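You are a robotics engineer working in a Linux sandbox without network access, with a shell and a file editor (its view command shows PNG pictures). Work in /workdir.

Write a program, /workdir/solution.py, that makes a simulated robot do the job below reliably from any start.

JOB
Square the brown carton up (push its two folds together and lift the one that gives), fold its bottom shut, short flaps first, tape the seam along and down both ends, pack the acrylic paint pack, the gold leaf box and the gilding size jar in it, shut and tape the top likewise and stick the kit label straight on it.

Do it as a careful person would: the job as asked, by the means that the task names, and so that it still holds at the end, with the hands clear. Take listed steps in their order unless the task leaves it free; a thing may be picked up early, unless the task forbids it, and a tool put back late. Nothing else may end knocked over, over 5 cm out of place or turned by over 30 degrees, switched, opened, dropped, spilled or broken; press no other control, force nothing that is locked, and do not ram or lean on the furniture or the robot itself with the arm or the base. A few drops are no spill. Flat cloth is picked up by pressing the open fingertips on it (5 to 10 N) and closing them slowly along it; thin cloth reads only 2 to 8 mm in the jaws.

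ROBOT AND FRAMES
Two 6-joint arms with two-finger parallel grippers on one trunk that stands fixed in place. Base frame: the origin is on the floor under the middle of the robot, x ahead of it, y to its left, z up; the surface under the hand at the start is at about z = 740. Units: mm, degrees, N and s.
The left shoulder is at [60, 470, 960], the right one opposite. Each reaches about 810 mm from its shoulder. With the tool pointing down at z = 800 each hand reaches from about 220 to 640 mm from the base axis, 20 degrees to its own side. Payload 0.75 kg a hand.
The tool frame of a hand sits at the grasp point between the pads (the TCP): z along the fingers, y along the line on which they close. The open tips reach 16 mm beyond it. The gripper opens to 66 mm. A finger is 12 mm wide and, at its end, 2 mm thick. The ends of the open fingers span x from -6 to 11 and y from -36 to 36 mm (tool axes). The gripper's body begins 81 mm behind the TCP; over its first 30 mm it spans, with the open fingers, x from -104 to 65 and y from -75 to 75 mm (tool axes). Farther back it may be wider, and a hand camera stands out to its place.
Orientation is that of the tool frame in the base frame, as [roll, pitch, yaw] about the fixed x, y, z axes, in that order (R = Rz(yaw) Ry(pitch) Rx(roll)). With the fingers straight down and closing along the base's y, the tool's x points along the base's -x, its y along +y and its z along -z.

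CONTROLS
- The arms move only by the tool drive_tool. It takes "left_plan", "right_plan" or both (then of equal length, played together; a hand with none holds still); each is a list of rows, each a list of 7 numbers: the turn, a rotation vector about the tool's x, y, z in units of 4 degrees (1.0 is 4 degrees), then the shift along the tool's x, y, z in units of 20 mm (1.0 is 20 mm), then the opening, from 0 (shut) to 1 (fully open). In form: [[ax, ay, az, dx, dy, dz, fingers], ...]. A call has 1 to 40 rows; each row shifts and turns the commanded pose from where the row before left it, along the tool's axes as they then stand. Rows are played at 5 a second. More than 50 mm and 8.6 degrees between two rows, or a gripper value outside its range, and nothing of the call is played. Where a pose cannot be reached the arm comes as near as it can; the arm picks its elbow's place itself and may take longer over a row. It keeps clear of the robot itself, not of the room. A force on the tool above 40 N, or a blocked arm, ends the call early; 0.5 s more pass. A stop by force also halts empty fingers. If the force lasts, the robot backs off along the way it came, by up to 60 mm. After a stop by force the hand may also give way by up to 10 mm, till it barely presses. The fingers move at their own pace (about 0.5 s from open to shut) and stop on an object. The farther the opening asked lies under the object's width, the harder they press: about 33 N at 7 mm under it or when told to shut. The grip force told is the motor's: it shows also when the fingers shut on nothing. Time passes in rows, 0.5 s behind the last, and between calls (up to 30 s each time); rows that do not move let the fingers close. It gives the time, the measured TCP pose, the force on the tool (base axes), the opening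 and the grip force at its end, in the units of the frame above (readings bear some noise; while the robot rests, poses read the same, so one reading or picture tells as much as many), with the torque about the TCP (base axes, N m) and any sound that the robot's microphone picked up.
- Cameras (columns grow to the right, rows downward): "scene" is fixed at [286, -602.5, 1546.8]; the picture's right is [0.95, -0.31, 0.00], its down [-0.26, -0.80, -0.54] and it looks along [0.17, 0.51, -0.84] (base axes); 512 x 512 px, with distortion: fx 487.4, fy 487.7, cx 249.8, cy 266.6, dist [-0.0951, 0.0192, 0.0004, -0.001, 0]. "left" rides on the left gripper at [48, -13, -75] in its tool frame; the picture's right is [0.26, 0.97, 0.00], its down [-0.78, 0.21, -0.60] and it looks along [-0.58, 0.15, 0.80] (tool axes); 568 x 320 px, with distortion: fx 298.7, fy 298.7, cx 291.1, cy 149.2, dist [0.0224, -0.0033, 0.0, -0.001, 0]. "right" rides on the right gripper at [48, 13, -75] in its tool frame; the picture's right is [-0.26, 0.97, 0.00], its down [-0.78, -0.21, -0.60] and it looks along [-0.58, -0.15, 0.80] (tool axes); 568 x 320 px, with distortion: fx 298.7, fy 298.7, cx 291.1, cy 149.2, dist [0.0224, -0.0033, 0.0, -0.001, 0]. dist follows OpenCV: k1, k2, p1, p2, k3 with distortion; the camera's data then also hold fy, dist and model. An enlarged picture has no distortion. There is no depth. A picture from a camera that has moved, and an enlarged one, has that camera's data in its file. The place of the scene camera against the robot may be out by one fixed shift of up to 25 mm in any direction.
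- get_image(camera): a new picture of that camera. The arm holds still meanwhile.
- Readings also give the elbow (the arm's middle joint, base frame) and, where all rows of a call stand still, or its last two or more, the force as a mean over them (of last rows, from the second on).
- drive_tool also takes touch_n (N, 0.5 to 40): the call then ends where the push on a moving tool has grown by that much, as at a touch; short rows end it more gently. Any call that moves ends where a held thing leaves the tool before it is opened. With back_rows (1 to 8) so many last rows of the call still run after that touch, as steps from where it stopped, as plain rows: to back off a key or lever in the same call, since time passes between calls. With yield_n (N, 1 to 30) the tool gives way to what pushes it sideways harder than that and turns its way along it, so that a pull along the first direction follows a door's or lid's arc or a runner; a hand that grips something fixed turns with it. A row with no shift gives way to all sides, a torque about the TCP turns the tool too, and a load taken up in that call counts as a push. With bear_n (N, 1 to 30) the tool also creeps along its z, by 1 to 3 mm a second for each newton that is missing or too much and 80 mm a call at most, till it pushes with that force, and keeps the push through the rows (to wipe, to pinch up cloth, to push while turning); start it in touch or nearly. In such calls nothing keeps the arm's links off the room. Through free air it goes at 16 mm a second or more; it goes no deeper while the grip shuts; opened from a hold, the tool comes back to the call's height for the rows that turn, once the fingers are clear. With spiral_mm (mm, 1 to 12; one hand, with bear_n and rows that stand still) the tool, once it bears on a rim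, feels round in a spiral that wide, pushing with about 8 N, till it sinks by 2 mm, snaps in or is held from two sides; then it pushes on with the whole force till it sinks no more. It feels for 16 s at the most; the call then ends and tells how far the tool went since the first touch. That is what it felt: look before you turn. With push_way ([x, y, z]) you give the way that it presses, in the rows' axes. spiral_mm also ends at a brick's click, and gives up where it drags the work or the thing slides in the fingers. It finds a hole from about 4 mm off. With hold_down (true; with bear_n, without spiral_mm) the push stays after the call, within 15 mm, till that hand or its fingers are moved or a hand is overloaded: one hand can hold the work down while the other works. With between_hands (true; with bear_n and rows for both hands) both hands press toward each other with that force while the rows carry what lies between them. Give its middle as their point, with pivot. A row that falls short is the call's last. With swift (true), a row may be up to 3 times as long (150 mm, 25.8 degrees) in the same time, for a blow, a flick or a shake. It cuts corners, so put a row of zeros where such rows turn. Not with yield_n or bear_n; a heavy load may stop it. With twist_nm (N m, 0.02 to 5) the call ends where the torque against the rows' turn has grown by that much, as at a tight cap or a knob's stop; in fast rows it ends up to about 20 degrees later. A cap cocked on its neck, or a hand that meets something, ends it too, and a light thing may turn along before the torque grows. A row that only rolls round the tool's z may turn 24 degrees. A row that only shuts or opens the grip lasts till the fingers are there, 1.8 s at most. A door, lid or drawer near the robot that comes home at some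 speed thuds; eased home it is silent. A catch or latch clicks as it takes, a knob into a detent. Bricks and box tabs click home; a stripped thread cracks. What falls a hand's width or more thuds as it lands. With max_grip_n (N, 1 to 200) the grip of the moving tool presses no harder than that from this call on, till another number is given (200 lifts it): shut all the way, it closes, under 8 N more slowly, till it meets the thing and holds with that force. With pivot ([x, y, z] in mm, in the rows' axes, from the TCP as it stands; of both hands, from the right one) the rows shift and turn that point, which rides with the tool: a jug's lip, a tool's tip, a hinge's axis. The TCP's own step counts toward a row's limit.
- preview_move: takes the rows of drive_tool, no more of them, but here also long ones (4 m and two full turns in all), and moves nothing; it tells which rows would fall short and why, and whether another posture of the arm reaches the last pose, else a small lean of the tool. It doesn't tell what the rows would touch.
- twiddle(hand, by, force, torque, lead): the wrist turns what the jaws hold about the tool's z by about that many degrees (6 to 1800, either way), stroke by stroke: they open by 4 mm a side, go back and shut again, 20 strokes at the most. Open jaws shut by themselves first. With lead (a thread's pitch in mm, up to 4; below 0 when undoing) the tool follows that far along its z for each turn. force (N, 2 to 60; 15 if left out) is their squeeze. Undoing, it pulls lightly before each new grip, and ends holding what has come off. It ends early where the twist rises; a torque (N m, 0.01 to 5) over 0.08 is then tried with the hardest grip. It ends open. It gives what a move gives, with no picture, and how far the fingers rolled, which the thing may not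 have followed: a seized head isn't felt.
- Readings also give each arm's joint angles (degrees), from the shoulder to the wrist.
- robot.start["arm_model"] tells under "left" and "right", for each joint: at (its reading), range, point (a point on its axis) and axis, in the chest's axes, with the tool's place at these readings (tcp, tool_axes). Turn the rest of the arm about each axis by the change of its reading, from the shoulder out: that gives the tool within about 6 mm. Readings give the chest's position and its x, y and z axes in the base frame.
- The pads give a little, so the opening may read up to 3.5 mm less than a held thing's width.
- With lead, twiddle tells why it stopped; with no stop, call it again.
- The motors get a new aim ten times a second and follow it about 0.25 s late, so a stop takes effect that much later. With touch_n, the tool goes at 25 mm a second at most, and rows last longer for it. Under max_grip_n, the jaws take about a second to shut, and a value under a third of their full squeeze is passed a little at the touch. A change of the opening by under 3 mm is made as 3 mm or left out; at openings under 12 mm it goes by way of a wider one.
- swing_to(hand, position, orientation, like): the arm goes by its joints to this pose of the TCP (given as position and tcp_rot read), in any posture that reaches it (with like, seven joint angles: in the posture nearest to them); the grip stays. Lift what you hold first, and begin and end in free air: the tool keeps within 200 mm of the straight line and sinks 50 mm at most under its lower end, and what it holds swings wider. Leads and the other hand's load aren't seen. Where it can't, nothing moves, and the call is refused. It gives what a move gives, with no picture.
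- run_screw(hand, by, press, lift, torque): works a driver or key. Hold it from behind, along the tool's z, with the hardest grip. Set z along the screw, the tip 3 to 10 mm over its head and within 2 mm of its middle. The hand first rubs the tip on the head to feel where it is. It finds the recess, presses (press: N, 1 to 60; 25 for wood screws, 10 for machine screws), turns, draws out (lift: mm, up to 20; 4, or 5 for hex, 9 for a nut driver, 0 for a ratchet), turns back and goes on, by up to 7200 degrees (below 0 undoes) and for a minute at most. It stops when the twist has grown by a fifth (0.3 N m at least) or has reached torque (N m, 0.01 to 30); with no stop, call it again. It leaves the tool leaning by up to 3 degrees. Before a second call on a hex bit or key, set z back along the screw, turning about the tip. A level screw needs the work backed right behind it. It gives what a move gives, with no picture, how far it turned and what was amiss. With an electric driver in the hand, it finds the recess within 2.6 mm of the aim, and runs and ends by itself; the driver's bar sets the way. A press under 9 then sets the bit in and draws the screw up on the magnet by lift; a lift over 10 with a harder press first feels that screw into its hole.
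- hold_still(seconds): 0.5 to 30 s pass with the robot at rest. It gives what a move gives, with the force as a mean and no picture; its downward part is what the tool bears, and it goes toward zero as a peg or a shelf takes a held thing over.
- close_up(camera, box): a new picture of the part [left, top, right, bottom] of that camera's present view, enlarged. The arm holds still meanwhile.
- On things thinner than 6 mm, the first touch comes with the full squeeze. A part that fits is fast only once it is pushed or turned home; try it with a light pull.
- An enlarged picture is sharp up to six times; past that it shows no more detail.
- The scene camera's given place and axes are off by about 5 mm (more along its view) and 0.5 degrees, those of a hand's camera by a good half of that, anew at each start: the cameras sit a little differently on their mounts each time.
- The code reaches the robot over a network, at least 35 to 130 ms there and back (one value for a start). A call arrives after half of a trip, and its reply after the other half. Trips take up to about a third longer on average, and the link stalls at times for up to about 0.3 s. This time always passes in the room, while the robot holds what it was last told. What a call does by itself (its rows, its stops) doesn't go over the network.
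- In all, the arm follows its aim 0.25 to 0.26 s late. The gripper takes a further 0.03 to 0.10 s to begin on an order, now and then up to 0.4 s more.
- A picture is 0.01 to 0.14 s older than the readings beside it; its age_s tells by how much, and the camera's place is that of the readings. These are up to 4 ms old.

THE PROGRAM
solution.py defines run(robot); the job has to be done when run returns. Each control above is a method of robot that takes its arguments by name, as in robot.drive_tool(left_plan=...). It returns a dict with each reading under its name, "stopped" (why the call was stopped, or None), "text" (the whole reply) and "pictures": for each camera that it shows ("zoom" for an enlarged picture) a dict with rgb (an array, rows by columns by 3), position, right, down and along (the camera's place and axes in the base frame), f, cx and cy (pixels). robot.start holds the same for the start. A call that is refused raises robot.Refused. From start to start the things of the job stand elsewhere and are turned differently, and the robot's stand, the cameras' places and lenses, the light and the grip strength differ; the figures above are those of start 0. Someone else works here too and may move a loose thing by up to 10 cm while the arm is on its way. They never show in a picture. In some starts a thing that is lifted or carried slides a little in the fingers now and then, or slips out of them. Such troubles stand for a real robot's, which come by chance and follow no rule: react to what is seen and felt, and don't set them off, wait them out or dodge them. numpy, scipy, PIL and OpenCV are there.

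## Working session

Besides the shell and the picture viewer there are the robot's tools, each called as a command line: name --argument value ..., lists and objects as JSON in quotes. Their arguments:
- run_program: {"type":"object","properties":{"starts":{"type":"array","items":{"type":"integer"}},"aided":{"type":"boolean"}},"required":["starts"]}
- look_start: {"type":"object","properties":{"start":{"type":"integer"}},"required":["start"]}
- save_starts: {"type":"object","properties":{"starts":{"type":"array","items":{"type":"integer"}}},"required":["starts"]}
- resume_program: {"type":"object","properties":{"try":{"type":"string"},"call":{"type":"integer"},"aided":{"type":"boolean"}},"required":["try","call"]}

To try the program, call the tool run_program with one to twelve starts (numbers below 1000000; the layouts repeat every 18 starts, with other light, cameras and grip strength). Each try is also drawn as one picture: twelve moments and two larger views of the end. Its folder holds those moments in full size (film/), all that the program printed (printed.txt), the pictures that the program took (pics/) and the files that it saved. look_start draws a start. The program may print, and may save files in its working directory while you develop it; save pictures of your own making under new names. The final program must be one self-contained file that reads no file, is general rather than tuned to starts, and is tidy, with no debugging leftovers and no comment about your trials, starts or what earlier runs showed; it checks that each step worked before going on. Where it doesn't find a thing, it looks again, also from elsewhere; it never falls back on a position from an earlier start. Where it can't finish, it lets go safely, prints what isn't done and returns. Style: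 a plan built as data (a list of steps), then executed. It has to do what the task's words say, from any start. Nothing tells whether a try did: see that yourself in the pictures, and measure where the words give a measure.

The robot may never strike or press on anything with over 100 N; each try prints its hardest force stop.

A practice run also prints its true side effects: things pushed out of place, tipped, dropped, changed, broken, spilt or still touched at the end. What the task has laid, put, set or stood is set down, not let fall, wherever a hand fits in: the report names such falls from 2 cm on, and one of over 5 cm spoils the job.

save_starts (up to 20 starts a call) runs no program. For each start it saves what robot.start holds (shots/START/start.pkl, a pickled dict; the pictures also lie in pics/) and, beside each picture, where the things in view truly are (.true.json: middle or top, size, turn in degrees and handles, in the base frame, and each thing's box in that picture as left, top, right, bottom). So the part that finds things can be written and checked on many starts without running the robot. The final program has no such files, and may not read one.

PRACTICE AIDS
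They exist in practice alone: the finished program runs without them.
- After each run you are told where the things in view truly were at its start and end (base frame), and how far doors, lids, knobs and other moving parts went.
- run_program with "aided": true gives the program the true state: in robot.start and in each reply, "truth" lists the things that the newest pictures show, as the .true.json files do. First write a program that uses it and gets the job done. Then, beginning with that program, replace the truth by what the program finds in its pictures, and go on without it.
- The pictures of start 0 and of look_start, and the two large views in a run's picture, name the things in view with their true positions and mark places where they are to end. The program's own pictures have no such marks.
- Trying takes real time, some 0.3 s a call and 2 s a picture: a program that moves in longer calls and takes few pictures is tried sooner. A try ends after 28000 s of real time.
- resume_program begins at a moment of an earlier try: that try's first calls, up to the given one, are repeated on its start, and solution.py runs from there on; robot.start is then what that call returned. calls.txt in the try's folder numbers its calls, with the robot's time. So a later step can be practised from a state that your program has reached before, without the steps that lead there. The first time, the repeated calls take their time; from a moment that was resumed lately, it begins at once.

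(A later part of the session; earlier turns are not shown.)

```bash
cd /workdir/src; sed -n 420,1001p s5_steps.py
```

```text
                               for dip in (54, 66) for roll in (-80, 100)), room)))


def erecting_move(job, carton):
    """The move to square the carton up, rated also by whether it can then be stood up."""
    move = square_move(job, carton)
    if move.spare <= 0:
        return move
    stood = tip_move(job, Carton.lying(carton.base, 90), sealing_places(job.scene)[:2])
    return move._replace(limit=min(move.limit, stood.spare))


def lay_carton_ready(job):
    nearest = max(335, job.scene.near_edge + 75)
    places = sorted(itertools.product(nearest + vec(0, 20, 40, 60), range(-260, -19, 20),
                                      range(-24, 25, 12)),
                    key=lambda p: math.hypot(p[0] - 385, p[1] + 125, 4 * p[2]))
    relocate(job, drag_move, [Carton.lying(shift(x, y, TABLE) @ rot_z(a), FLAT) for x, y, a in places],
             erecting_move, "square the carton")


def square_carton(job):
    carton = job.scene.carton
    left, right = job.reach(carton, lambda: square_move(job, carton), "square the carton").tracks
    job.play("down", left, right)
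    job.rig.settle(*job.rig.arms, within=.7)
    job.play("squeeze", left, right)
    require(all(arm.miss @ unit(arm.push) > -12 for arm in job.rig.arms), "a finger has slipped off its fold")
    job.play("lift", left, right)
    job.scene.carton = Carton.lying(carton.base, 90)
    job.play("hold", right)
    job.play("leave", left)
    job.play("bend", right)
    job.rig.wait(8)
    job.play("leave", right)


# ---------------------------------------------------------------------------- flaps

SHORT_REST = 76.0
HARDEST = 200       # squeeze


def short_flap_move(job, carton):
    """Each hand pushes its short flap in and well past flat, so that it stays nearly flat."""
    way = ((15, 60, 0), (30, 60, 1), (45, 60, 2), (60, 58, 2), (75, 55, 3),
           (90, 52, 3), (105, 48, 4), (120, 44, 4), (130, 42, 5))

    def legs(end, dip):
        first = min(carton.flaps[0, LEFT if end > 0 else RIGHT], 0)

        def key(angle, radius, force=0, out=0, up=0, rows=1):
            flap = carton.pose @ shift(end * LENGTH / 2, 15, SHORT_HINGE) @ rot_y(-end * angle)
            done = np.clip((angle - 30) / 80, 0, 1)
            pose = carton.pose @ rot_x(-5 * done) @ aim(90 + 90 * end, dip + (64 - dip) * done, 90 * end)
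            pose[:3, 3] = place(flap, (end * (5.5 + out), 0, radius)) + up * Z
            return Key(pose, 0, -end * force * flap[:3, 0], rows=rows)

        return {"near": [key(first, 60, out=25 - first, up=40), key(first, 60, out=22)],
                "fold": [key(*point, rows=3) for point in ((first, 60), (first / 2, 60), *way)],
                "leave": [key(angle, radius, out=3, rows=2) for angle, radius, _ in way[:3:-1]]
                + [key(45, 60, out=70)]}

    room = work_room(job.scene)
    return Move(tuple(best_track(arm, (legs(arm.side, dip) for dip in (40, 50, 58)), room)
                      for arm in job.rig.arms))


def fold_short_flaps(job):
    carton = job.scene.carton
    move = job.reach(carton, lambda: short_flap_move(job, carton), "fold the short flaps")
    job.play("fold", *move.tracks)
    job.scene.carton = carton.with_flaps((LEFT, RIGHT), SHORT_REST)
    job.rig.wait(20)
    job.play("leave", *move.tracks)


def top_of(carton):
    return carton.pose @ shift(z=LONG_HINGE)


FLAP_STYLES = list(itertools.product((28, 45, 60), (180, 0)))


def flap_grip(pose, side, angle, pitch, roll):
    """The hand on a long flap's side edge: on the near flap from the left (side 1) or on the far
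    one from the right (side -1)."""
    return (pose @ shift(0, side * WIDTH / 2, LONG_HINGE) @ rot_x(side * angle)
            @ shift(side * 84, side * CARD / 2, 52) @ aim(90 + 90 * side, pitch, roll))


def long_flap_legs(carton, side, last, pitch, roll, from_above):
    first = carton.flaps[0, NEAR if side > 0 else FAR]

    def key(angle, grip, out=0, up=0, **how):
        return Key(shift(z=up) @ flap_grip(carton.pose, side, angle, pitch, roll) @ back(out), grip, **how)

    return {"near": [key(first, .5, *((0, off - 5) if from_above else (off, 0))) for off in (55, 40)],
            "in": [key(first, .5, pace=10)],
            "shut": [key(first, 0), key(first, 0, rows=5)],
            "fold": [key(angle, 0) for angle in np.linspace(first, last, 18)[1:]],
            "leave": [key(last, .22, rows=3), key(last, .22, 55)]}


def closing_move(job, carton):
    """Tracks to hold the short flaps, fold the near and the far flap and cover both."""
    top, room = top_of(carton), work_room(job.scene)

    def holding(up, press=0, dip=90, **how):
        return Key(top @ shift(0, -25, up) @ aim(-90, dip), 1, -press * Z, **how)

    def covering(across, up, press=0, grip=1, rows=4):
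        return Key(top @ shift(62, across, up) @ aim(168, 48), grip, -press * Z, rows=rows)

    above = holding(100, dip=72)
    hold = {"near": [above, holding(35)], "press": [holding(-9, 2, pace=8)],
            "leave": [holding(35, pace=15), above]}
    cover = {"near": [covering(10, 100), covering(10, 75, rows=1)],
             "catch": [covering(10, 52), covering(7, 38, 1), covering(2, 27, 2)],
             "press": [covering(-2, 12, 5), covering(-2, 6, 12), covering(-2, 9, 24, .8, 5)]}
    near, far = (best_track(arm, (long_flap_legs(carton, arm.side, last, *style, from_above)
                                  for from_above in (False, True) for style in FLAP_STYLES), room)
                 for arm, last in ((job.left, 76), (job.right, 66)))
    return Move((Track(job.right, hold, room), near, far, Track(job.left, cover, room)))


def check_pinch(*arms):
    require(all(1 < arm.width < 6 for arm in arms), "the jaws have missed a flap")


def fold_long_flaps(job):
    """The left hand stays on the flaps, which would spring open without it."""
    scene = job.scene

    def fold(track, wall, angle):
        job.play("in", track)
        job.play("shut", track, max_grip_n=HARDEST)
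        check_pinch(track.arm)
        job.play("fold", track)
        scene.carton = scene.carton.with_flaps([wall], angle)

    def plan():
        """Long flaps that lean in already keep the short ones down."""
        tracks = closing_move(job, scene.carton).tracks
        return Move(tracks[1:] if scene.carton.flaps[0, [NEAR, FAR]].max() > 25 else tracks)

    *holds, near, far, cover = job.reach(scene.carton, plan, "fold the long flaps").tracks
    for hold in holds:
        job.play("press", hold)
    fold(near, NEAR, 76)
    scene.carton = scene.carton.with_flaps((LEFT, RIGHT), 88)
    for hold in holds:
        job.play("leave", hold)
    job.approach(far)
    fold(far, FAR, 66)
    job.play("leave", near)
    scene.carton = scene.carton.with_flaps([NEAR], 45)
    job.approach(cover)
    job.play("catch", cover)
    job.play("leave", far)
    job.play("press", cover)
    scene.carton = scene.carton.with_flaps(range(4), 90)


def cover_flaps(job):
    """Set the left hand on flaps that are shut."""
    cover = feasible(closing_move(job, job.scene.carton).tracks[-1], "hold the flaps down")
    job.approach(cover)
    job.play("catch", cover)
    job.play("press", cover)


SPREAD, SPREAD_REST = -70.0, -32.0


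def spread_move(job, carton, walls):
    """The hands push two opposite flaps outward from within, one against the other."""
    angles = np.linspace(0, SPREAD, 8)

    def legs(side, wall, dip, roll):
        def key(angle, force=0, off=0, up=0, **how):
            flap = carton.with_flaps([wall], angle).boxes()[3 * wall + 1].pose
            pose = carton.pose @ aim(90 + 90 * side, dip, roll)
            pose[:3, 3] = place(flap, (0, CARD / 2 + 6 + off, 15)) + up * Z
            return Key(pose, 0, -force * flap[:3, 1], **how)

        return {"near": [key(0, off=14, up=70), key(0, off=14)],
                "spread": [key(angle, min(7, -angle / 7), rows=3) for angle in angles],
                "leave": [key(angle, off=3, rows=2) for angle in angles[:2:-1]]
                + [key(angles[3], off=12, up=70)]}

    room = work_room(job.scene)
    styles = ((62, 0), (62, 180)) if NEAR in walls else ((78, 90), (78, -90))
    return Move(tuple(best_track(arm, (legs(arm.side, wall, *style) for style in styles), room)
                      for arm, wall in zip(job.rig.arms, walls)),
                tuple(carton.with_flaps(walls, angle) for angle in angles[::2])).heeding(room)


def spread_flaps(job, walls):
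    carton = job.scene.carton
    move = job.reach(carton, lambda: spread_move(job, carton, walls), "spread the flaps")
    job.play("spread", *move.tracks)
    job.scene.carton = carton.with_flaps(walls, SPREAD_REST)
    job.rig.wait(5)
    job.play("leave", *move.tracks)


# ---------------------------------------------------------------------------- taping

# The angle between fingers and handle: for taping, and once the gun has sagged in a weak grip.
GUN_DIP, SAGGED_DIP = 55.0, 35.0
TAB = 36.0      # how far down each end the roller goes


def gun_grip(dip):
    """The hand in the gun's frame. The pads' middle is on the handle's axis, or else the gun
    would swivel whenever it yields in the jaws."""
    return shift(-40, -18, 0) @ aim(0, dip, 180) @ shift(z=14)


def gun_grasp(arm, dip):
    sagged, gun = invert(gun_grip(SAGGED_DIP)), invert(gun_grip(GUN_DIP))
    load = Load(np.vstack([place_balls(each, GUN_BALLS) for each in (sagged, gun)]),
                GUN_WEIGHT, place(gun, (5, -10, 0)), place(gun, ROLLER))
    return Grasp(arm, gun_grip(dip), 21.8, .55, HARDEST, load)


def yielding_path(arm, poses, joints, point, axle):
    """Refine a joint path so that `point` of the hand keeps to its way, while the hand's turn
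    gives a little, most about `axle`, to carry the wrist smoothly through its straight posture."""
    wanted, axles = place(poses, [point])[:, 0], poses[:, :3, :3] @ axle
    stiffness = np.eye(3) / .7 + axles[:, :, None] * axles[:, None] * (1 / 3 - 1 / .7)
    smooth = (vec(.3, .3, .3, 1, .3, 1) / 6) ** 2

    def assess(joints):
        links = arm.links(joints)
        spot, axes = place(links[:, 5], [point])[:, 0], arm.axes(links)
        turned = np.einsum("nij,nj->ni", stiffness, turn_of(links[:, 5] @ invert(poses)))
        errors = np.hstack([(spot - wanted) * 10, turned])
        slopes = np.concatenate([10 * np.radians(np.cross(axes, spot[:, None] - origin(links))),
                                 axes @ stiffness], -1)
        return (errors ** 2).sum() + (smooth * np.diff(joints, axis=0) ** 2).sum(), errors, slopes

    damping, (cost, errors, slopes) = 1.0, assess(joints)
    for _ in range(60):
        steps = np.pad(np.diff(joints, axis=0), ((1, 1), (0, 0)))
        gradient = np.einsum("nij,nj->ni", slopes, errors) + smooth * (steps[:-1] - steps[1:])
        blocks = slopes @ np.swapaxes(slopes, 1, 2) + np.diag(2 * smooth + damping)
        bands = np.zeros((7, len(joints), 6))
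        bands[6] = -smooth
        for k in range(6):
            bands[k, :, :6 - k] = np.diagonal(blocks, -k, 1, 2)
        trial = joints - solveh_banded(bands.reshape(7, -1), gradient.ravel(), lower=True).reshape(-1, 6)
        result = assess(trial)
        if result[0] < cost:
            settled = np.abs(trial - joints).max() < .02
            joints, (cost, errors, slopes), damping = trial, result, max(damping / 3, 1e-3)
            if settled:
                break
        else:
            damping *= 5
    return joints, np.abs(errors).max()


def stroke_solver(grip):
    point, axle = place(invert(grip), ROLLER), grip[2, :3]

    def solver(arm, poses):
        plain = arm.solve(poses)
        exact = [arm.follow(poses, first) for first in plain[:, 0]]
        paths = [path for path in exact if np.abs(path[:, 4]).min() > 25]
        if paths:
            return paths
        for twist in (90, -90):
            guess = plain[0] * (1, 1, 1, 0, 0, 0) + (0, 0, 0, twist, 0, 0)
            rest = invert(arm.hand(guess)) @ poses
            guess[:, 4] = azimuth(rest[:, [2, 0], 2].T)
            rest = rot_y(-guess[:, 4]) @ rest
            guess[:, 5] = np.unwrap(arm.sense[5] * azimuth(rest[:, :2, 0].T), period=360)
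            exact.append(guess)
        refined = [yielding_path(arm, poses, guess, point, axle) for guess in exact]
        return [path for path, error in refined if error < 4] or exact[:2]

    return solver


def stroke_legs(carton, grip, bite):
    """The gun's nose is laid against the near wall, which undoes any sag. The roller then goes up
    the right end, along the seam and down the left end, and the gun tips forward to cut the tape.

    The gun yields in the jaws, so the roller is aimed `bite` deep into the ends; at the left end,
    the yielding takes it lower and nearer than it is aimed.
    """
    top, corner = top_of(carton) @ shift(z=CARD / 2), LENGTH / 2 + CARD
    side = corner + ROLLER_RADIUS

    def key(along, up, slant, push=0, press=0, across=0, aside=0, **how):
        gun = top @ shift(along, across, up) @ rot_y(-slant) @ rot_x(-90) @ shift(*-ROLLER)
        return Key(gun @ grip, 0, top[:3, :3] @ (push, -aside, -press), **how)

    def seating(off, up=-20, along=-80, **how):
        return key(along, up, -85, across=WIDTH / 2 + CARD + GUN_HEIGHT + ROLLER[2] + off, **how)

    def left_end(slant, push=5, away=-bite):
        blade = (rot_y(-slant) @ rot_x(-90))[0, :3] @ (BLADE - ROLLER)
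        up = np.interp(slant, (-155, -120), (18, 10)) - TAB
        return key(corner + max(ROLLER_RADIUS, -blade) + away, up, slant, -push, across=-6, pace=3)

    rising = bite + 5 - side
    return {
        "near": [seating(82, 30), seating(74)],
        "seat": [seating(0, aside=1, pace=6), seating(0, aside=1, rows=3)],
        "round": [seating(20), seating(20, along=-side - 35), key(-side - 35, -30, -85, across=40),
                  key(-side - 20, -TAB, -85)],
        "start": [key(-side, -TAB, -85, pace=6), key(rising, -TAB, -85, 8, rows=6),
                  key(rising, -6, -90, 8, pace=4)]
        + [key(along - corner, up, -90, push, press, rows=2) for along, up, push, press in (
            (0, 8, 3, 0), (1, 15, 2, 0), (3, 21, 1, 0), (11, 20, 0, 0), (16, 14, 0, 8))]
        + [key(-50, ROLLER_RADIUS, -89, 1, 8, pace=6), key(0, ROLLER_RADIUS, -94, 0, 8, pace=8)],
        "finish": [key(30, ROLLER_RADIUS, -95, 2, 8, pace=8)]
        + [key(*point, pace=4) for point in (
            (corner - 4, ROLLER_RADIUS, -130, 2, 5), (corner + 8, 11, -136, 2, 4), (side + 6, 2, -142, 1, 2),
            (side + 4, -6, -146, 0, 2), (side - bite, -10, -155, -5, 2, -6))]
        + [left_end(slant) for slant in range(-155, -117, 3)],
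        "leave": [left_end(-118, 0, 40)._replace(pace=8), key(side + 45, 20, -115)]}


def stroke_track(job, carton):
    grip, scene = gun_grip(GUN_DIP), job.scene
    return Track(job.right, stroke_legs(carton, grip, 7 + 3 * job.retries),
                 scene.room(scene.carton, scene.gun, *scene.items),
                 load=Load(place_balls(invert(grip), GUN_BALLS)), solver=stroke_solver(grip))


def steadying(carton):
    def key(up, press=0, **how):
        return Key(top_of(carton) @ shift(60, -58, up) @ aim(126, 46), 0, -press * Z, **how)

    return {"near": [key(40), key(30)], "press": [key(9), key(9, 26, rows=5)],
            "leave": [key(9, rows=3), key(40)]}


def sealing_move(job, carton):
    """All that it takes to shut and tape the carton where it stands, to rate the place."""
    tracks = closing_move(job, carton).tracks + short_flap_move(job, carton).tracks
    if Move(tracks).spare > 0:
        turned = carton.pose @ rot_z(-5)
        tracks += (Track(job.left, steadying(carton.at(turned)), work_room(job.scene)),
                   stroke_track(job, carton.at(shift(5, 15) @ turned)))
    return Move(tracks, (carton,)).heeding(work_room(job.scene))


def tape_shows(job, arm):
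    """Whether tape shows along the arm's half of the seam and down its end of the carton."""
    top, end = top_of(job.scene.carton), arm.side * (LENGTH / 2 + CARD)
    stations = [(end, -12), (end, -30)] + [(arm.side * along, CARD / 2) for along in (10, 50, 90)]
    points = place(top, [(x, y + dy, z) for x, z in stations for y in (0, -52, 52)
                         for dy in (-5, 0, 5)]).reshape(-1, 3, 3, 3)
    found = np.zeros(len(stations), bool)
    for picture in job.eyes.inspect(arm, place(top, (end, 0, -15)), top[:3, :3] @ (arm.side, 0, .7)):
        warmth = picture.warmth(points).mean(-1)
        found |= warmth[:, 0] > np.fmax(warmth[:, 1], warmth[:, 2]) + .12
        if found.all():
            return True
    return False


def tape_seam(job):
    scene, gun = job.scene, job.scene.gun

    def option(dip):
        grasp = gun_grasp(job.right, dip)
        handle = shift(*origin(grasp.pose))
        askew = (gun.pose @ handle @ rot_z(turn) @ invert(handle) for turn in (0, 6, -6, 12, -12))
        return Move((pick_track(grasp, askew, scene.room(gun), 100),), grasp=grasp)

    if job.left.is_free:
        cover_flaps(job)
    steady = feasible(Track(job.left, steadying(scene.carton), work_room(scene)), "hold the carton")
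    stroke = feasible(stroke_track(job, scene.carton), "tape the seam")
    move = job.reach(gun, lambda: best_of(map(option, (GUN_DIP, 50, 46))), "take the tape gun", hands=1)
    job.pick_up(gun, move.grasp, move.tracks[0])
    job.approach(stroke)
    job.check_hold()
    job.play("seat", stroke)
    job.play("round", stroke)
    job.rig.settle(job.right)
    job.play("start", stroke)
    job.draw_back(job.left, [(50, 0)])
    job.approach(steady)
    job.play("press", steady)
    job.play("finish", stroke)
    job.play("leave", stroke)
    job.put_back()
    job.play("leave", steady)
    job.eyes.find(scene.carton)
    require(all(tape_shows(job, arm) for arm in job.rig.arms), "the tape does not cover the seam and both ends")
    scene.seams += 1


def tow_to_sealing(job):
    carton = job.scene.carton.with_flaps((NEAR, FAR), -8)
    relocate(job, tow_move, [carton.moved_to(*p) for p in sealing_places(job.scene)], sealing_move,
             "shut and tape the carton")


# ---------------------------------------------------------------------------- the items

ITEM_GRIP, ITEM_BITE = 10.0, 14.0       # squeeze, and how far the fingertips reach down the sides
SNUG = 6.0      # how much nearer to other things than a hand an item may come


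def item_grasps(arm, item, turns=(0,), tilts=(0, 14, -14, 26, -26)):
    """Ways to hold the item with the jaws across its width."""
    points = item.box(np.eye(4)).dots(28)
    room_along = (item.size[0] - item.size[1]) / 3
    for tilt, turn, along in itertools.product(tilts, turns, sorted({0, room_along, -room_along}, key=abs)):
        grip = shift(along, 0, item.size[2] - ITEM_BITE) @ aim(turn, 90 - tilt)
        held = place(invert(grip), points)
        yield Grasp(arm, grip, item.size[1] - 1, 1.0, ITEM_GRIP, Load(as_balls(held, -SNUG), 1.0, held.mean(0)))


def item_pick(scene, item, grasp):
    """The best way to the item. A round one may be taken from any side; any one may be taken a
    little askew, as it rocks into line with the jaws."""
    turns, held = (0, 180) if item.turns else range(0, 360, 30), shift(*origin(grasp.pose))
    poses = (item.pose @ rot_z(turn) @ held @ rot_x(lean) @ invert(held) for lean in (0, 8, -8) for turn in turns)
    return pick_track(grasp, poses, scene.room(item))


def move_item(job, item, plan, what):
    """Pick the item up and set it down, as the two tracks of the plan have it; returns its pose."""
    move = job.reach(item, plan, what, hands=1)
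    job.pick_up(item, move.grasp, move.tracks[0])
    return job.set_down(move.tracks[1])


def free_poses(scene, item, moves):
    """Poses on the left of the table in which the item is easy to take and out of the moves' way."""
    obstacles = scene.room(item).boxes
    for y, x, turn in itertools.product(np.arange(scene.left_edge - 38, 100, -25),
                                        np.arange(scene.near_edge + 40, 580, 25), (0, 180, 90, 270)):
        pose = shift(x, y, TABLE) @ rot_z(turn)
        foot = as_balls(item.box(pose).dots(20))
        if (foot[:, 0].min() > scene.near_edge + 12 and foot[:, 1].max() < scene.left_edge - 10
                and gaps(foot, obstacles) > 30 and not any(move.touches(item.at(pose)) for move in moves)):
            yield pose


def aside_move(job, item, moves):
    def option(grasp):
        move = Move((item_pick(job.scene, item, grasp),), grasp=grasp)
        if move.spare <= 0:
            return move
        put = best_of(put_track(grasp, pose, job.scene.room(item)) for pose in free_poses(job.scene, item, moves))
        return move._replace(tracks=move.tracks + (put,)) if put else move._replace(limit=0)

    return best_of(map(option, item_grasps(job.left, item, tilts=(0, 14, -14, 26, -26, 40, -40))), patience=3)


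def set_aside(job, items, moves):
    """Move one of the items to a free spot."""
    item = best_of(items, lambda each: aside_move(job, each, moves).spare)
    pose = move_item(job, item, lambda: aside_move(job, item, moves), f"set the {item.name} aside")
    item.pose = shift(*pose[:2, 3], TABLE) @ rot_z(heading(pose))
    job.eyes.find(item)


def slot_puts(job, carton, item, slots):
    """Grasps, and tracks that set the item down in one of the slots, leaning away from the end wall."""
    packed = job.scene.packed_boxes(carton)
    above_floor = [panel for i, panel in enumerate(carton.boxes()) if i % 3 < 2]
    room = Room(job.scene.boxes(carton, item) + above_floor + packed)
    slots = [slot for slot in slots if gaps(as_balls(item.box(carton.pose @ slot).dots(20)), packed) > 0]
    for lean, grasp, slot in itertools.product((9, 14), item_grasps(job.left, item, (0, 180)), slots):
        edge = math.copysign(item.size[1] / 2, slot[0, 3])
        leaning = slot @ shift(y=edge) @ rot_x(-math.copysign(lean, edge)) @ shift(y=-edge)
        yield grasp, put_track(grasp, carton.pose @ leaning, room, clear=140)


def packing_move(job, carton):
    """All that it takes to spread the flaps and reach every slot, to rate the place."""
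    moves = [spread_move(job, carton, walls) for walls in ((NEAR, FAR), (LEFT, RIGHT))]
    move = Move(sum((m.tracks for m in moves), ()), (carton.with_flaps(range(4), SPREAD),),
                min(m.limit for m in moves))
    spread = carton.with_flaps(range(4), SPREAD_REST)
    for item in job.scene.loose_items():
        if move.spare > 0:
            put = best_of((track for _, track in slot_puts(job, spread, item, item.slots[-1:])), patience=0)
            move = move._replace(limit=min(move.limit, AMPLE if put.spare > 2 else put.spare))
    return move


def pack_item(job, index):
    scene = job.scene
    item, carton = scene.items[index], scene.carton

    def option(grasp, put):
        return Move((item_pick(scene, item, grasp), put) if put.spare > 0 else (put,), grasp=grasp)

    def plan():
        return best_of(itertools.starmap(option, slot_puts(job, carton, item, item.slots)))

    job.eyes.rest(job.right, origin(carton.pose))
    if plan().spare <= 0:
        set_aside(job, [item], [])
    spot = origin(invert(carton.pose) @ move_item(job, item, plan, f"pack the {item.name}"))
    item.slot = min(item.slots, key=lambda slot: np.linalg.norm(origin(slot) - spot))


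# ---------------------------------------------------------------------------- the label

LABEL_BITE, LABEL_ACROSS = 14.0, 31.0


def peeling_legs(feeder, pinch):
    def key(ahead, up, grip=0, dip=22, **how):
        return Key(feeder @ shift(LABEL_EDGE + LABEL_BITE + ahead, 0, FEEDER_HEIGHT + up)
                   @ rot_y(dip) @ pinch, grip, **how)

    return {"near": [key(-60, 60, .45), key(-35, 8, .45)], "in": [key(0, 3, .45, pace=8)],
            "shut": [key(0, 5), key(0, 5, rows=5)],
            "peel": [key(6, 16, dip=34, pace=4), key(18, 40, dip=45, pace=4),
                     key(36, 78, dip=45, pace=4), key(36, 130, dip=45, pace=8)]}


def laying_legs(spot, pinch):
    """The label's far end touches first; the hand then comes down in an arc about that end."""
    free = LABEL_LENGTH - LABEL_BITE - 2

    def key(angle, grip=0, out=0, up=0, **how):
        tip = shift(LABEL_LENGTH / 2 - free * cos(angle) - out, 0, free * sin(angle) + up)
        return Key(spot @ tip @ rot_y(28) @ pinch, grip, **how)

    return {"near": [key(41, up=50), key(41, up=18)],
            "lay": [key(41, pace=3)] + [key(angle, rows=2) for angle in range(35, 4, -5)],
            "leave": [key(5, .2, up=6, rows=4), key(5, .2, 22, 6, pace=3), key(5, .2, 60, 40)]}


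def dabbing_legs(spot, dip):
    def dab(along):
        def key(up, press=0, **how):
            return Key(spot @ shift(along, 0, up) @ aim(180, dip), .6, -press * Z, **how)

        return [key(25), key(5, pace=8), key(5, 12, rows=4), key(5, rows=2), key(25), key(60)]

    first = dab(42)
    return {"near": [first[5], first[0]], "press": first[1:3],
            "dab": first[3:5] + [key for along in (14, -14, -42) for key in dab(along)[:5]]
            + dab(-42)[5:]}


def label_move(job, spot):
    room = work_room(job.scene)
    sheet = np.array([(x, y, 0) for x in (0, 50, 100) for y in (-38, 38)], float)
    dab = best_track(job.right, (dabbing_legs(spot, dip) for dip in (58, 50, 68)), room)

    def option(pinch):
        return Move((Track(job.left, peeling_legs(job.scene.feeder.pose, pinch), job.scene.room(job.scene.feeder)),
                     Track(job.left, laying_legs(spot, pinch), room,
                           load=Load(as_balls(place(invert(pinch), sheet), 10))), dab))

    return best_of(option(aim(skew, 0, roll)) for skew in (0, -15, 15, -30, -45) for roll in (90, -90))


def stick_label(job):
    spot = top_of(job.scene.carton) @ shift(0, LABEL_ACROSS, CARD / 2) @ rot_z(180)
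    peel, lay, dab = job.reach(
        job.scene.feeder, lambda: label_move(job, spot), "stick the label on", hands=1).tracks
    job.play("in", peel)
    job.play("shut", peel, max_grip_n=HARDEST)
    job.play("peel", peel)
    job.left.load = lay.load
    job.approach(lay)
    job.play("lay", lay)
    job.left.load = Load()
    job.approach(dab)
    job.play("press", dab)
    job.play("leave", lay)
    job.play("dab", dab)
```

```bash
cd /workdir/src; cat s6_main.py; cat s2_arm.py
```

```text
# ---------------------------------------------------------------------------- checks

def seen_carton(job):
    job.eyes.find(job.scene.carton)
    return job.scene.carton


def lies_ready(job):
    carton = seen_carton(job)
    return carton.shear > 20 or square_move(job, carton).spare > 0


def is_square(job):
    return abs(seen_carton(job).shear - 90) < 13


def is_set(job, standing, work):
    carton = seen_carton(job)
    return carton.stands == standing and work(job, carton).spare > 0


def flaps_within(job, walls, least, most):
    angles = seen_carton(job).flaps[0, list(walls)]
    return least < angles.min() and angles.max() < most


def is_shut(job):
    return flaps_within(job, range(4), 70, 100)


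def is_taped(job, seams):
    return job.scene.seams >= seams and is_shut(job)


def is_packed(job, index):
    seen_carton(job)
    return job.scene.items[index].slot is not None


def is_labelled(job):
    seen_carton(job)
    return True


# ---------------------------------------------------------------------------- the plan

class Step(NamedTuple):
    name: str
    do: Callable
    check: Callable
    anchor: bool = False    # after a setback, the work goes on from the last anchor


def setting(name, standing, places, work):
    return Step(name, partial(set_carton, standing=standing, places=places, work=work),
                partial(is_set, standing=standing, work=work), anchor=True)


def sealing(end, seams):
    return [Step(f"fold the short {end} flaps", fold_short_flaps,
                 partial(flaps_within, walls=(LEFT, RIGHT), least=55, most=100)),
            Step(f"fold the long {end} flaps", fold_long_flaps, is_shut),
            Step(f"tape the {end}", tape_seam, partial(is_taped, seams=seams))]


def spreading(kind, walls):
    return Step(f"spread the {kind} flaps", partial(spread_flaps, walls=walls),
                partial(flaps_within, walls=walls, least=-90, most=-12))


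PLAN = [
    Step("find the things", lambda job: job.eyes.survey(), lambda job: not job.scene.unseen, anchor=True),
    Step("lay the flat carton ready", lay_carton_ready, lies_ready, anchor=True),
    Step("square the carton up", square_carton, is_square),
    setting("stand it bottom up", True, sealing_places, sealing_move),
    *sealing("bottom", 1),
    setting("lay it on its side", False, turning_places, standing_move),
    setting("stand it top up", True, packing_places, packing_move),
    spreading("long", (NEAR, FAR)),
    spreading("short", (LEFT, RIGHT)),
    *(Step(f"pack the {item.name}", partial(pack_item, index=index), partial(is_packed, index=index))
      for index, item in enumerate(Scene().items)),
    Step("draw it over for taping", tow_to_sealing, partial(is_set, standing=True, work=sealing_move),
         anchor=True),
    *sealing("top", 2),
    Step("stick the label on", stick_label, is_labelled, anchor=True),
]
MOST_RETRIES = 3


def work_through(job, plan):
    """Carry out the steps, going back after setbacks; returns those that are not done."""
    index, begun, retries = 0, 0, [0] * len(plan)
    while index < len(plan):
        step, job.retries = plan[index], retries[index]
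        try:
            if index >= begun or not step.check(job):
                begun = max(begun, index + 1)
                step.do(job)
                require(step.check(job), "it has not worked")
            index += 1
        except Trouble as trouble:
            print(f"Setback at '{step.name}': {trouble}")
            with suppress(Trouble):
                job.let_go()
            retries[index] += 1
            if retries[index] > MOST_RETRIES:
                break
            while index and not plan[index].anchor:
                index -= 1
    return plan[index:]


def run(robot):
    job = Job(robot)
    for step in work_through(job, PLAN):
        print("Not done:", step.name)
# ---------------------------------------------------------------------------- the arms

TIP = 16.0                                      # fingertips beyond the TCP
JAWS = 66.0
ELBOW, FOREARM, HAND = vec(59.55, 0, 300), 300.0, 199.8 + TIP
JOINT_LOW, JOINT_HIGH = vec(-175, -104, 2, -175, -105, -175), vec(175, 70, 178, 175, 126, 175)
JOINT_AXIS = (2, 1, 1, 2, 1, 2)
JOINT_SWEEP = vec(9, 9, 7, 3.5, 3.5, 2)         # mm that the arm moves for a degree
SAG = vec(0, .145, .125, .5, .35, 0)            # degrees per N m of the arm's own weight
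GIVE = vec(.66, .115, .126, .4, .7, 2.7)        # degrees per N m of load
FRICTION = vec(.18, .65, .4, .12, .12, .25)     # degrees by which a joint trails
MASSES = ((1, .79, (41.7, 0, 210)), (2, .32, (0, 0, 105)), (3, .41, (0, 0, -45)),
          (4, .12, (0, 0, 45)), (5, .85, (-12, 0, 105 - HAND)))

UPPER_ARM_BALLS = np.array([(0, 0, z, 48) for z in range(0, 300, 55)] + [(45, 0, 300, 62)], float)
FOREARM_BALLS = np.array([(0, 0, z, 38) for z in range(50, 280, 45)] + [(0, 0, 300, 45)], float)
PALM_BALLS = np.array(
    [(x, y, -100, 16) for x in (-16, 16) for y in np.linspace(-61, 61, 7)]
    + [(50, y, -94, 17) for y in (-12, 12)]
    + [(x, y, z, 19) for x, z in ((-86, -116), (-64, -128), (-42, -136)) for y in (-6, 6)]
    + [(0, 0, z, 42) for z in (-140, -175)], float)
FINGER_BALLS = np.array(
    [(x, 2, -2, 3) for x in (-4, 6)] + [(x, 5, -16, 5) for x in (-7, 8)]
    + [(x, 9, -33, 7) for x in (-11, 11)] + [(x, 12, -50, 9) for x in (-14, 0, 14)]
    + [(x, 16, -72, 12) for x in (-16, 0, 16)], float)


@dataclass
class Load:
    """What a hand holds, in the hand's frame."""
    balls: np.ndarray = field(default_factory=lambda: np.zeros((0, 4)))
    weight: float = 0.0
    centre: np.ndarray = field(default_factory=NOWHERE.copy)
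    contact: np.ndarray = field(default_factory=NOWHERE.copy)    # where pushes act


class Arm:
    """Kinematics of one arm, and the orders that bring its soft joints to where they are wanted.

    A row is six true joint angles, the opening of the jaws and the force to push with.
    """

    def __init__(self, name):
        self.name = name
        self.side = 1 if name == "left" else -1
        self.shoulder = vec(60, 470 * self.side, 960)
        self.sense = vec(-self.side, 1, 1, -self.side, 1, -self.side)
        self.offsets = np.zeros(6)      # true joint angles less those read
        self.read = np.zeros(6)
        self.width = JAWS
        self.row = np.zeros(10)         # the row last aimed at
        self.ordered = np.zeros(6)      # the joint angles last ordered for it
        self.trail = np.zeros(6)        # which way each joint went last
        self.trim = np.zeros(6)
        self.load = Load()

    @property
    def joints(self):
        return self.read + self.offsets

    @property
    def pose(self):
        return self.hand(self.joints)

    @property
    def target(self):
        return self.hand(self.row[:6])

    @property
    def miss(self):
        """From where the hand is to where it is aimed."""
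        return origin(self.target) - origin(self.pose)

    @property
    def push(self):
        return self.row[7:]

    @property
    def is_free(self):
        return not self.push.any() and not self.load.weight

    def links(self, joints):
        """The frame behind each joint; the last is the hand's."""
        steps = (shift(*self.shoulder), shift(), shift(*ELBOW), shift(z=FOREARM), shift(),
                 shift(z=HAND))
        frames, frame = [], np.eye(4)
        for i, step in enumerate(steps):
            frame = frame @ step @ spin(JOINT_AXIS[i], self.sense[i] * joints[..., i])
            frames.append(frame)
        return np.stack(frames, -3)

    def hand(self, joints):
        return self.links(joints)[..., 5, :, :]

    def axes(self, links):
        return np.stack([self.sense[i] * links[..., i, :3, a]
                         for i, a in enumerate(JOINT_AXIS)], -2)

    def solve(self, poses):
        """Joint angles for the poses, wrist bent forward and wrist flipped; NaN out of reach."""
        reach = origin(poses) - HAND * poses[..., :3, 2] - self.shoulder
        span, upper = np.linalg.norm(reach, axis=-1), np.linalg.norm(ELBOW)
        crank = np.degrees(math.atan2(ELBOW[0], ELBOW[2]))
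        with np.errstate(invalid="ignore"):
            bend = np.arccos((span ** 2 - upper ** 2 - FOREARM ** 2) / (2 * upper * FOREARM))
            rise = np.arccos((upper ** 2 + span ** 2 - FOREARM ** 2) / (2 * upper * span))
        waist = azimuth(reach.T)
        lean = np.degrees(np.arccos(reach[..., 2] / span) - rise) - crank
        elbow = np.degrees(bend) + crank
        wrist = np.swapaxes(rot_z(waist) @ rot_y(lean + elbow), -1, -2) @ poses
        joints = self.sense * np.stack([
            waist, lean, elbow, azimuth(wrist[..., :2, 2].T),
            np.degrees(np.arccos(np.clip(wrist[..., 2, 2], -1, 1))),
            azimuth((wrist[..., 2, :2] * (-1, 1)).T)], -1)
        return np.stack([joints, wrap(joints * (1, 1, 1, 1, -1, 1) + (0, 0, 0, 180, 0, 180))])

    def follow(self, poses, start):
        """Joint angles along a row of poses, each nearest to the one before."""
        path = []
        for pair in np.swapaxes(self.solve(poses), 0, 1):
            steps = wrap(pair - start)
            start = start + steps[np.argmin(np.abs(steps).sum(1))]
            path.append(start)

    def balls(self, joints, grip, load=None):
        """The arm as balls: upper arm first, then forearm and palm, then fingers, then the load."""
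        links = self.links(joints)
        parts = [place_balls(links[..., link, :, :], balls) for link, balls in
                 ((1, UPPER_ARM_BALLS), (2, FOREARM_BALLS), (5, PALM_BALLS))]
        opened = shift() + np.multiply.outer(grip * JAWS / 2, shift(y=1) - shift())
        parts += [place_balls(links[..., 5, :, :] @ np.diag([1, side, 1, 1]) @ opened, FINGER_BALLS)
                  for side in (1, -1)]
        parts.append(place_balls(links[..., 5, :, :], (load or self.load).balls))
        return np.concatenate(parts, -2)

    def body(self):
        return self.balls(self.joints, self.width / JAWS)

    def torques(self, links, point, force):
        arms = (point[..., None, :] - origin(links)) / 1000
        return (np.cross(self.axes(links), arms) * force[..., None, :]).sum(-1)

    def orders_for(self, rows):
        """Joint angles to order for the rows, allowing for weight, friction, load and push."""
        joints, links = rows[:, :6], self.links(rows[:, :6])
        trails = []
        for step in np.diff(joints, axis=0, prepend=self.row[None, :6]):
            self.trail = np.clip(self.trail + step / .15, -1, 1)
            trails.append(self.trail)
        self.row = rows[-1].copy()

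        def torques(link, point, force):
            return self.torques(links, place(links[:, link], [point])[:, 0], force)

        weight = sum(torques(link, point, 9.81 * mass * Z) * (np.arange(6) <= link)
                     for link, mass, point in MASSES)
        load = (torques(5, self.load.contact, rows[:, 7:])
                + torques(5, self.load.centre, self.load.weight * Z))
        return joints - self.offsets + SAG * weight + GIVE * load + FRICTION * trails + self.trim

    def take_reading(self, reply):
        self.width = reply[self.name + "_gripper_width"]
        self.read = np.delete(reply[self.name + "_joint angles"], 2)
        pose = shift(*reply[self.name + "_position"])
        pose[:3, :3] = Rotation.from_euler(
            "xyz", reply[self.name + "_tcp_rot"], degrees=True).as_matrix()
        finer = self.follow((pose @ shift(z=TIP))[None], self.read)[0]
        if np.abs(finer - self.read).max() < .3:
            self.read = finer

    def start_afresh(self):
        """Take the place where the arm stands as its aim."""
        self.row = np.r_[self.joints, self.row[6], NOWHERE]
        self.ordered = self.read.copy()
        self.trim = np.zeros(6)


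# ---------------------------------------------------------------------------- tracks and routes

FIRST_FOREARM_BALL = len(UPPER_ARM_BALLS)
FIRST_FINGER_BALL = FIRST_FOREARM_BALL + len(FOREARM_BALLS) + len(PALM_BALLS)
AMPLE = 12.0            # degrees or mm to spare that count as plenty
ROUTE_GAP, IN_THE_WAY = 22.0, 13.0


class Key(NamedTuple):
    """A pose for a hand to go to, with its opening and push there and the speed on the way."""
    pose: np.ndarray
    grip: float
    push: np.ndarray = NOWHERE
    pace: float = 20.0      # mm a row
    rows: int = 1           # rows at the least


class Leg(NamedTuple):
    name: str
    arm: Arm
    stretches: list         # for each key, the rows from the key before up to it

    def reversed(self):
        return self._replace(stretches=[rows[::-1] for rows in self.stretches[::-1]])


class Track:
    """A hand's way through named legs of keys, solved for the joints.

    `spare` is the least that the way keeps from joint limits and from obstacles.
    """

    def __init__(self, arm, legs, room, start=None, load=None, solver=None):
        self.arm, self.load, self.spans = arm, load or Load(), {}
        last = next(iter(legs.values()))[0]
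        if start is not None:
            last = Key(arm.hand(start[:6]), start[6], start[7:])
        poses, extras = [last.pose], [np.r_[last.grip, last.push]]
        for name, keys in legs.items():
            self.spans[name] = []
            for key in keys:
                step = invert(last.pose) @ key.pose
                count = math.ceil(max(key.rows, np.linalg.norm(origin(step)) / key.pace,
                                      np.linalg.norm(turn_of(step)) / 5))
                shares = np.arange(1, count + 1) / count
                self.spans[name].append(slice(len(poses) - 1, len(poses) + count))
                poses.extend(blend(last.pose, key.pose, shares))
                extras.extend(extras[-1] + np.outer(shares, np.r_[key.grip, key.push] - extras[-1]))
                last = key
        self.rows, self.spare = None, -math.inf
        poses = np.array(poses)
        both = arm.solve(poses)
        if np.isnan(both).any():
            return
        if solver:
            paths = solver(arm, poses)
        else:
            paths = [arm.follow(poses, first)
                     for first in (both[:, 0] if start is None else [start[:6]])]
        path = max(paths, key=lambda p: min(joint_spare(p), AMPLE) - np.abs(p[:, 3]).mean() / 90)
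        self.rows, self.spare = np.hstack([path, extras]), min(joint_spare(path), AMPLE)
        if self.spare > 0:
            self.spare = min(self.spare, room.gaps(self.balls()).min() - 3)

    def balls(self):
        return self.arm.balls(self.rows[:, :6], self.rows[:, 6], self.load)

    def __getitem__(self, name):
        return Leg(name, self.arm, [self.rows[span] for span in self.spans[name]])


def joint_spare(path):
    """Degrees to spare to joint limits, to the stretched elbow and to a whirling wrist."""
    whirl = np.abs(np.diff(path, axis=0)).max(initial=0)
    return min((path - JOINT_LOW).min() - 3, (JOINT_HIGH - path).min() - 3,
               path[:, 2].min() - 22, 35 - whirl)


def best_of(options, spare=lambda option: option.spare, patience=20):
    """The first option with plenty to spare, else the one with most. Once a fair one is found, only
    so many more are tried."""
    best, most = None, -math.inf
    for option in options:
        value = spare(option)
        if best is None or value > most + .5:
            best, most = option, value
        patience -= most > 4.5
        if most >= AMPLE - .5 or patience < 0:
            break
    return best


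def resample(rows, count):
    """`count` rows evenly along the given ones, less the first."""
    at = np.linspace(0, len(rows) - 1, count + 1)[1:]
    return np.column_stack([np.interp(at, np.arange(len(rows)), column) for column in rows.T])


def sweep(joints):
    return np.linalg.norm(joints * JOINT_SWEEP, axis=-1)


def find_route(arm, goal, free_gap):
    """Waypoints in joint space from the arm's aim to the goal; `free_gap` rates joint angles."""
    ends = np.array([arm.row[:6], goal])
    end_gaps = np.minimum(free_gap(ends), ROUTE_GAP)

    def is_free(a, b):
        line = np.linspace(a, b, 2 + int(sweep(b - a) / 20))
        needed = (end_gaps[:, None] - 3 + sweep(line - ends[:, None]) / 10).min(0)
        return (free_gap(line) >= np.minimum(needed, ROUTE_GAP)).all()

    def usable(nodes):
        nodes = [n for n in nodes if joint_spare(n[None]) > 0]
        return [n for n in nodes if free_gap(n[None])[0] > ROUTE_GAP]

    nodes = list(ends) + usable(
        arm.follow((shift(z=up) @ arm.hand(end) @ back(away))[None], end)[0]
        for end in ends for up, away in ((0, 60), (60, 0), (60, 60), (140, 0), (140, 90), (240, 40)))
    verdicts, dice = {}, np.random.default_rng(0)
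    for _ in range(8):
        costs = sweep(np.array(nodes)[:, None] - np.array(nodes)) + 100
        while True:
            for (i, j), free in verdicts.items():
                if not free:
                    costs[i, j] = costs[j, i] = 0
            _, before = dijkstra(costs, indices=1, return_predecessors=True)
            if before[0] < 0:
                break
            way = [0]
            while way[-1] != 1:
                way.append(before[way[-1]])
            for edge in zip(way, way[1:]):
                if edge not in verdicts:
                    verdicts[edge] = is_free(nodes[edge[0]], nodes[edge[1]])
                if not verdicts[edge]:
                    break
            else:
                return [nodes[i] for i in way]
        shares = np.clip(dice.uniform(-.5, 1.5, (16, 6)), 0, 1)
        extra = ends[0] + shares * (ends[1] - ends[0]) + dice.normal(0, 15, (16, 6))
        extra[:, 1:3] = dice.uniform((-55, 50), (15, 125), (16, 2))
        nodes += usable(extra)
    raise NoWay(f"the {arm.name} arm finds no free way")


# ---------------------------------------------------------------------------- driving

class Rig:
    """Both arms of the robot, driven in true joint angles."""

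    def __init__(self, robot):
        self.robot = robot
        self.left, self.right = self.arms = Arm("left"), Arm("right")
        self.sounds = []
        self.note(robot.start)
        for arm in self.arms:
            arm.row[6] = min(arm.width / JAWS, 1)
            arm.start_afresh()

    def other(self, arm):
        return self.right if arm is self.left else self.left

    def note(self, reply):
        for arm in self.arms:
            if arm.name + "_position" in reply:
                arm.take_reading(reply)
        self.sounds += [line for line in reply["text"].split("\n") if line.startswith("heard")]
        return reply

    def call(self, control, **arguments):
        try:
            return self.note(getattr(self.robot, control)(**arguments))
        except self.robot.Refused as refusal:
            raise Trouble(f"{control} was refused: {refusal}") from None

    def wait(self, seconds):
        self.call("hold_still", seconds=seconds)

    def drive(self, rows, **options):
        """Play rows, given as {arm: rows}; steps too long for the robot are divided."""
        orders = {}
        for arm, own in rows.items():
            first = np.r_[arm.ordered, arm.row[6]]
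            orders[arm] = np.vstack([first, np.c_[arm.orders_for(own), own[:, 6]]])
            arm.ordered = orders[arm][-1, :6]
        sizes = [np.abs(tool_steps(arm, own)) for arm, own in orders.items()]
        parts = np.ceil(np.max([np.maximum(np.linalg.norm(s[:, :3], axis=1) / 2,
                                           np.linalg.norm(s[:, 3:], axis=1) / 2.3)
                                for s in sizes], 0) + 1e-9).astype(int)
        plans = {}
        for arm, own in orders.items():
            own = np.vstack([own[:1]] + [resample(own[i:i + 2], n) for i, n in enumerate(parts)])
            plans[arm.name + "_plan"] = np.c_[tool_steps(arm, own), own[1:, 6].clip(0, 1)].tolist()
        for i in range(0, parts.sum(), 40):
            reply = self.call("drive_tool", **{k: p[i:i + 40] for k, p in plans.items()}, **options)
            if reply["stopped"]:
                for arm in rows:
                    arm.start_afresh()
                raise Trouble(f"a move was stopped: {reply['stopped']}")

    def play(self, *legs, **options):
        """Drive the arms through their legs, key by key in step with each other."""
        rows = {leg.arm: [] for leg in legs}
        for stretches in zip(*(leg.stretches for leg in legs)):
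            count = max(map(len, stretches)) - 1
            for leg, stretch in zip(legs, stretches):
                rows[leg.arm].extend(resample(stretch, count))
        self.drive({arm: np.array(own) for arm, own in rows.items()}, **options)

    def settle(self, *arms, within=1.0):
        """Trim the orders till the hands stand at their aims, apart from the way they push."""
        for _ in range(4):
            errors = {}
            for arm in arms:
                miss, push = arm.miss, arm.push
                held_off = push * (miss @ push) / (push @ push + 1e-9)
                if np.linalg.norm(miss - held_off) > within:
                    wanted = arm.follow((shift(*-held_off) @ arm.target)[None], arm.row[:6])[0]
                    errors[arm] = np.clip(np.nan_to_num(wanted - arm.joints), -3, 3)
            if not errors:
                return
            for arm, error in errors.items():
                arm.trim = arm.trim + error
                arm.trail = np.clip(arm.trail + error / .15, -1, 1)
            self.drive({arm: arm.row[None] for arm in errors})

    def swing(self, arm, joints):
        """Go to joint angles near by as an absolute order, which also sets the wrist's posture."""
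        ordered = arm.orders_for(np.r_[joints, arm.row[6], NOWHERE][None])[0]
        pose = arm.hand(ordered) @ back(TIP)
        angles = Rotation.from_matrix(pose[:3, :3]).as_euler("xyz", degrees=True)
        self.call("swing_to", hand=arm.name, position=origin(pose).tolist(),
                  orientation=angles.tolist(), like=np.insert(ordered, 2, 0).tolist())
        arm.ordered = ordered

    def travel(self, arm, goal, room, grip=None):
        """Bring an arm to joint angles on a way that is clear of the room and the other arm."""
        grip = arm.row[6] if grip is None else grip
        other, widest = self.other(arm).body(), max(grip, arm.width / JAWS)

        def free_gap(joints):
            balls = arm.balls(joints, widest)
            return np.minimum(room.gaps(balls, strict=True), ball_gaps(balls, other) - 10)

        route = find_route(arm, goal, free_gap)
        path = []
        for a, b in zip(route, route[1:]):
            count = 2 + int(max(sweep(b - a) / 32, np.abs(b - a)[3:].sum() / 8))
            shares = np.arange(1, count + 1) / count
            path.extend(a + np.outer(shares - sin(360 * shares) / 12, b - a))
        arm.trim = np.zeros(6)
        extras = np.zeros((len(path), 4))
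        extras[:, 0] = np.linspace(arm.row[6], grip, len(path) + 1)[1:]
        self.drive({arm: np.hstack([path, extras])})
        if sweep(arm.joints - goal) > 40:
            self.swing(arm, goal)


def tool_steps(arm, orders):
    """The robot's rows, less the opening, that lead from each set of joint angles to the next."""
    poses = arm.hand(orders[:, :6]) @ back(TIP)
    steps = invert(poses[:-1]) @ poses[1:]
    return np.c_[turn_of(steps) / 4, origin(steps) / 20]
```

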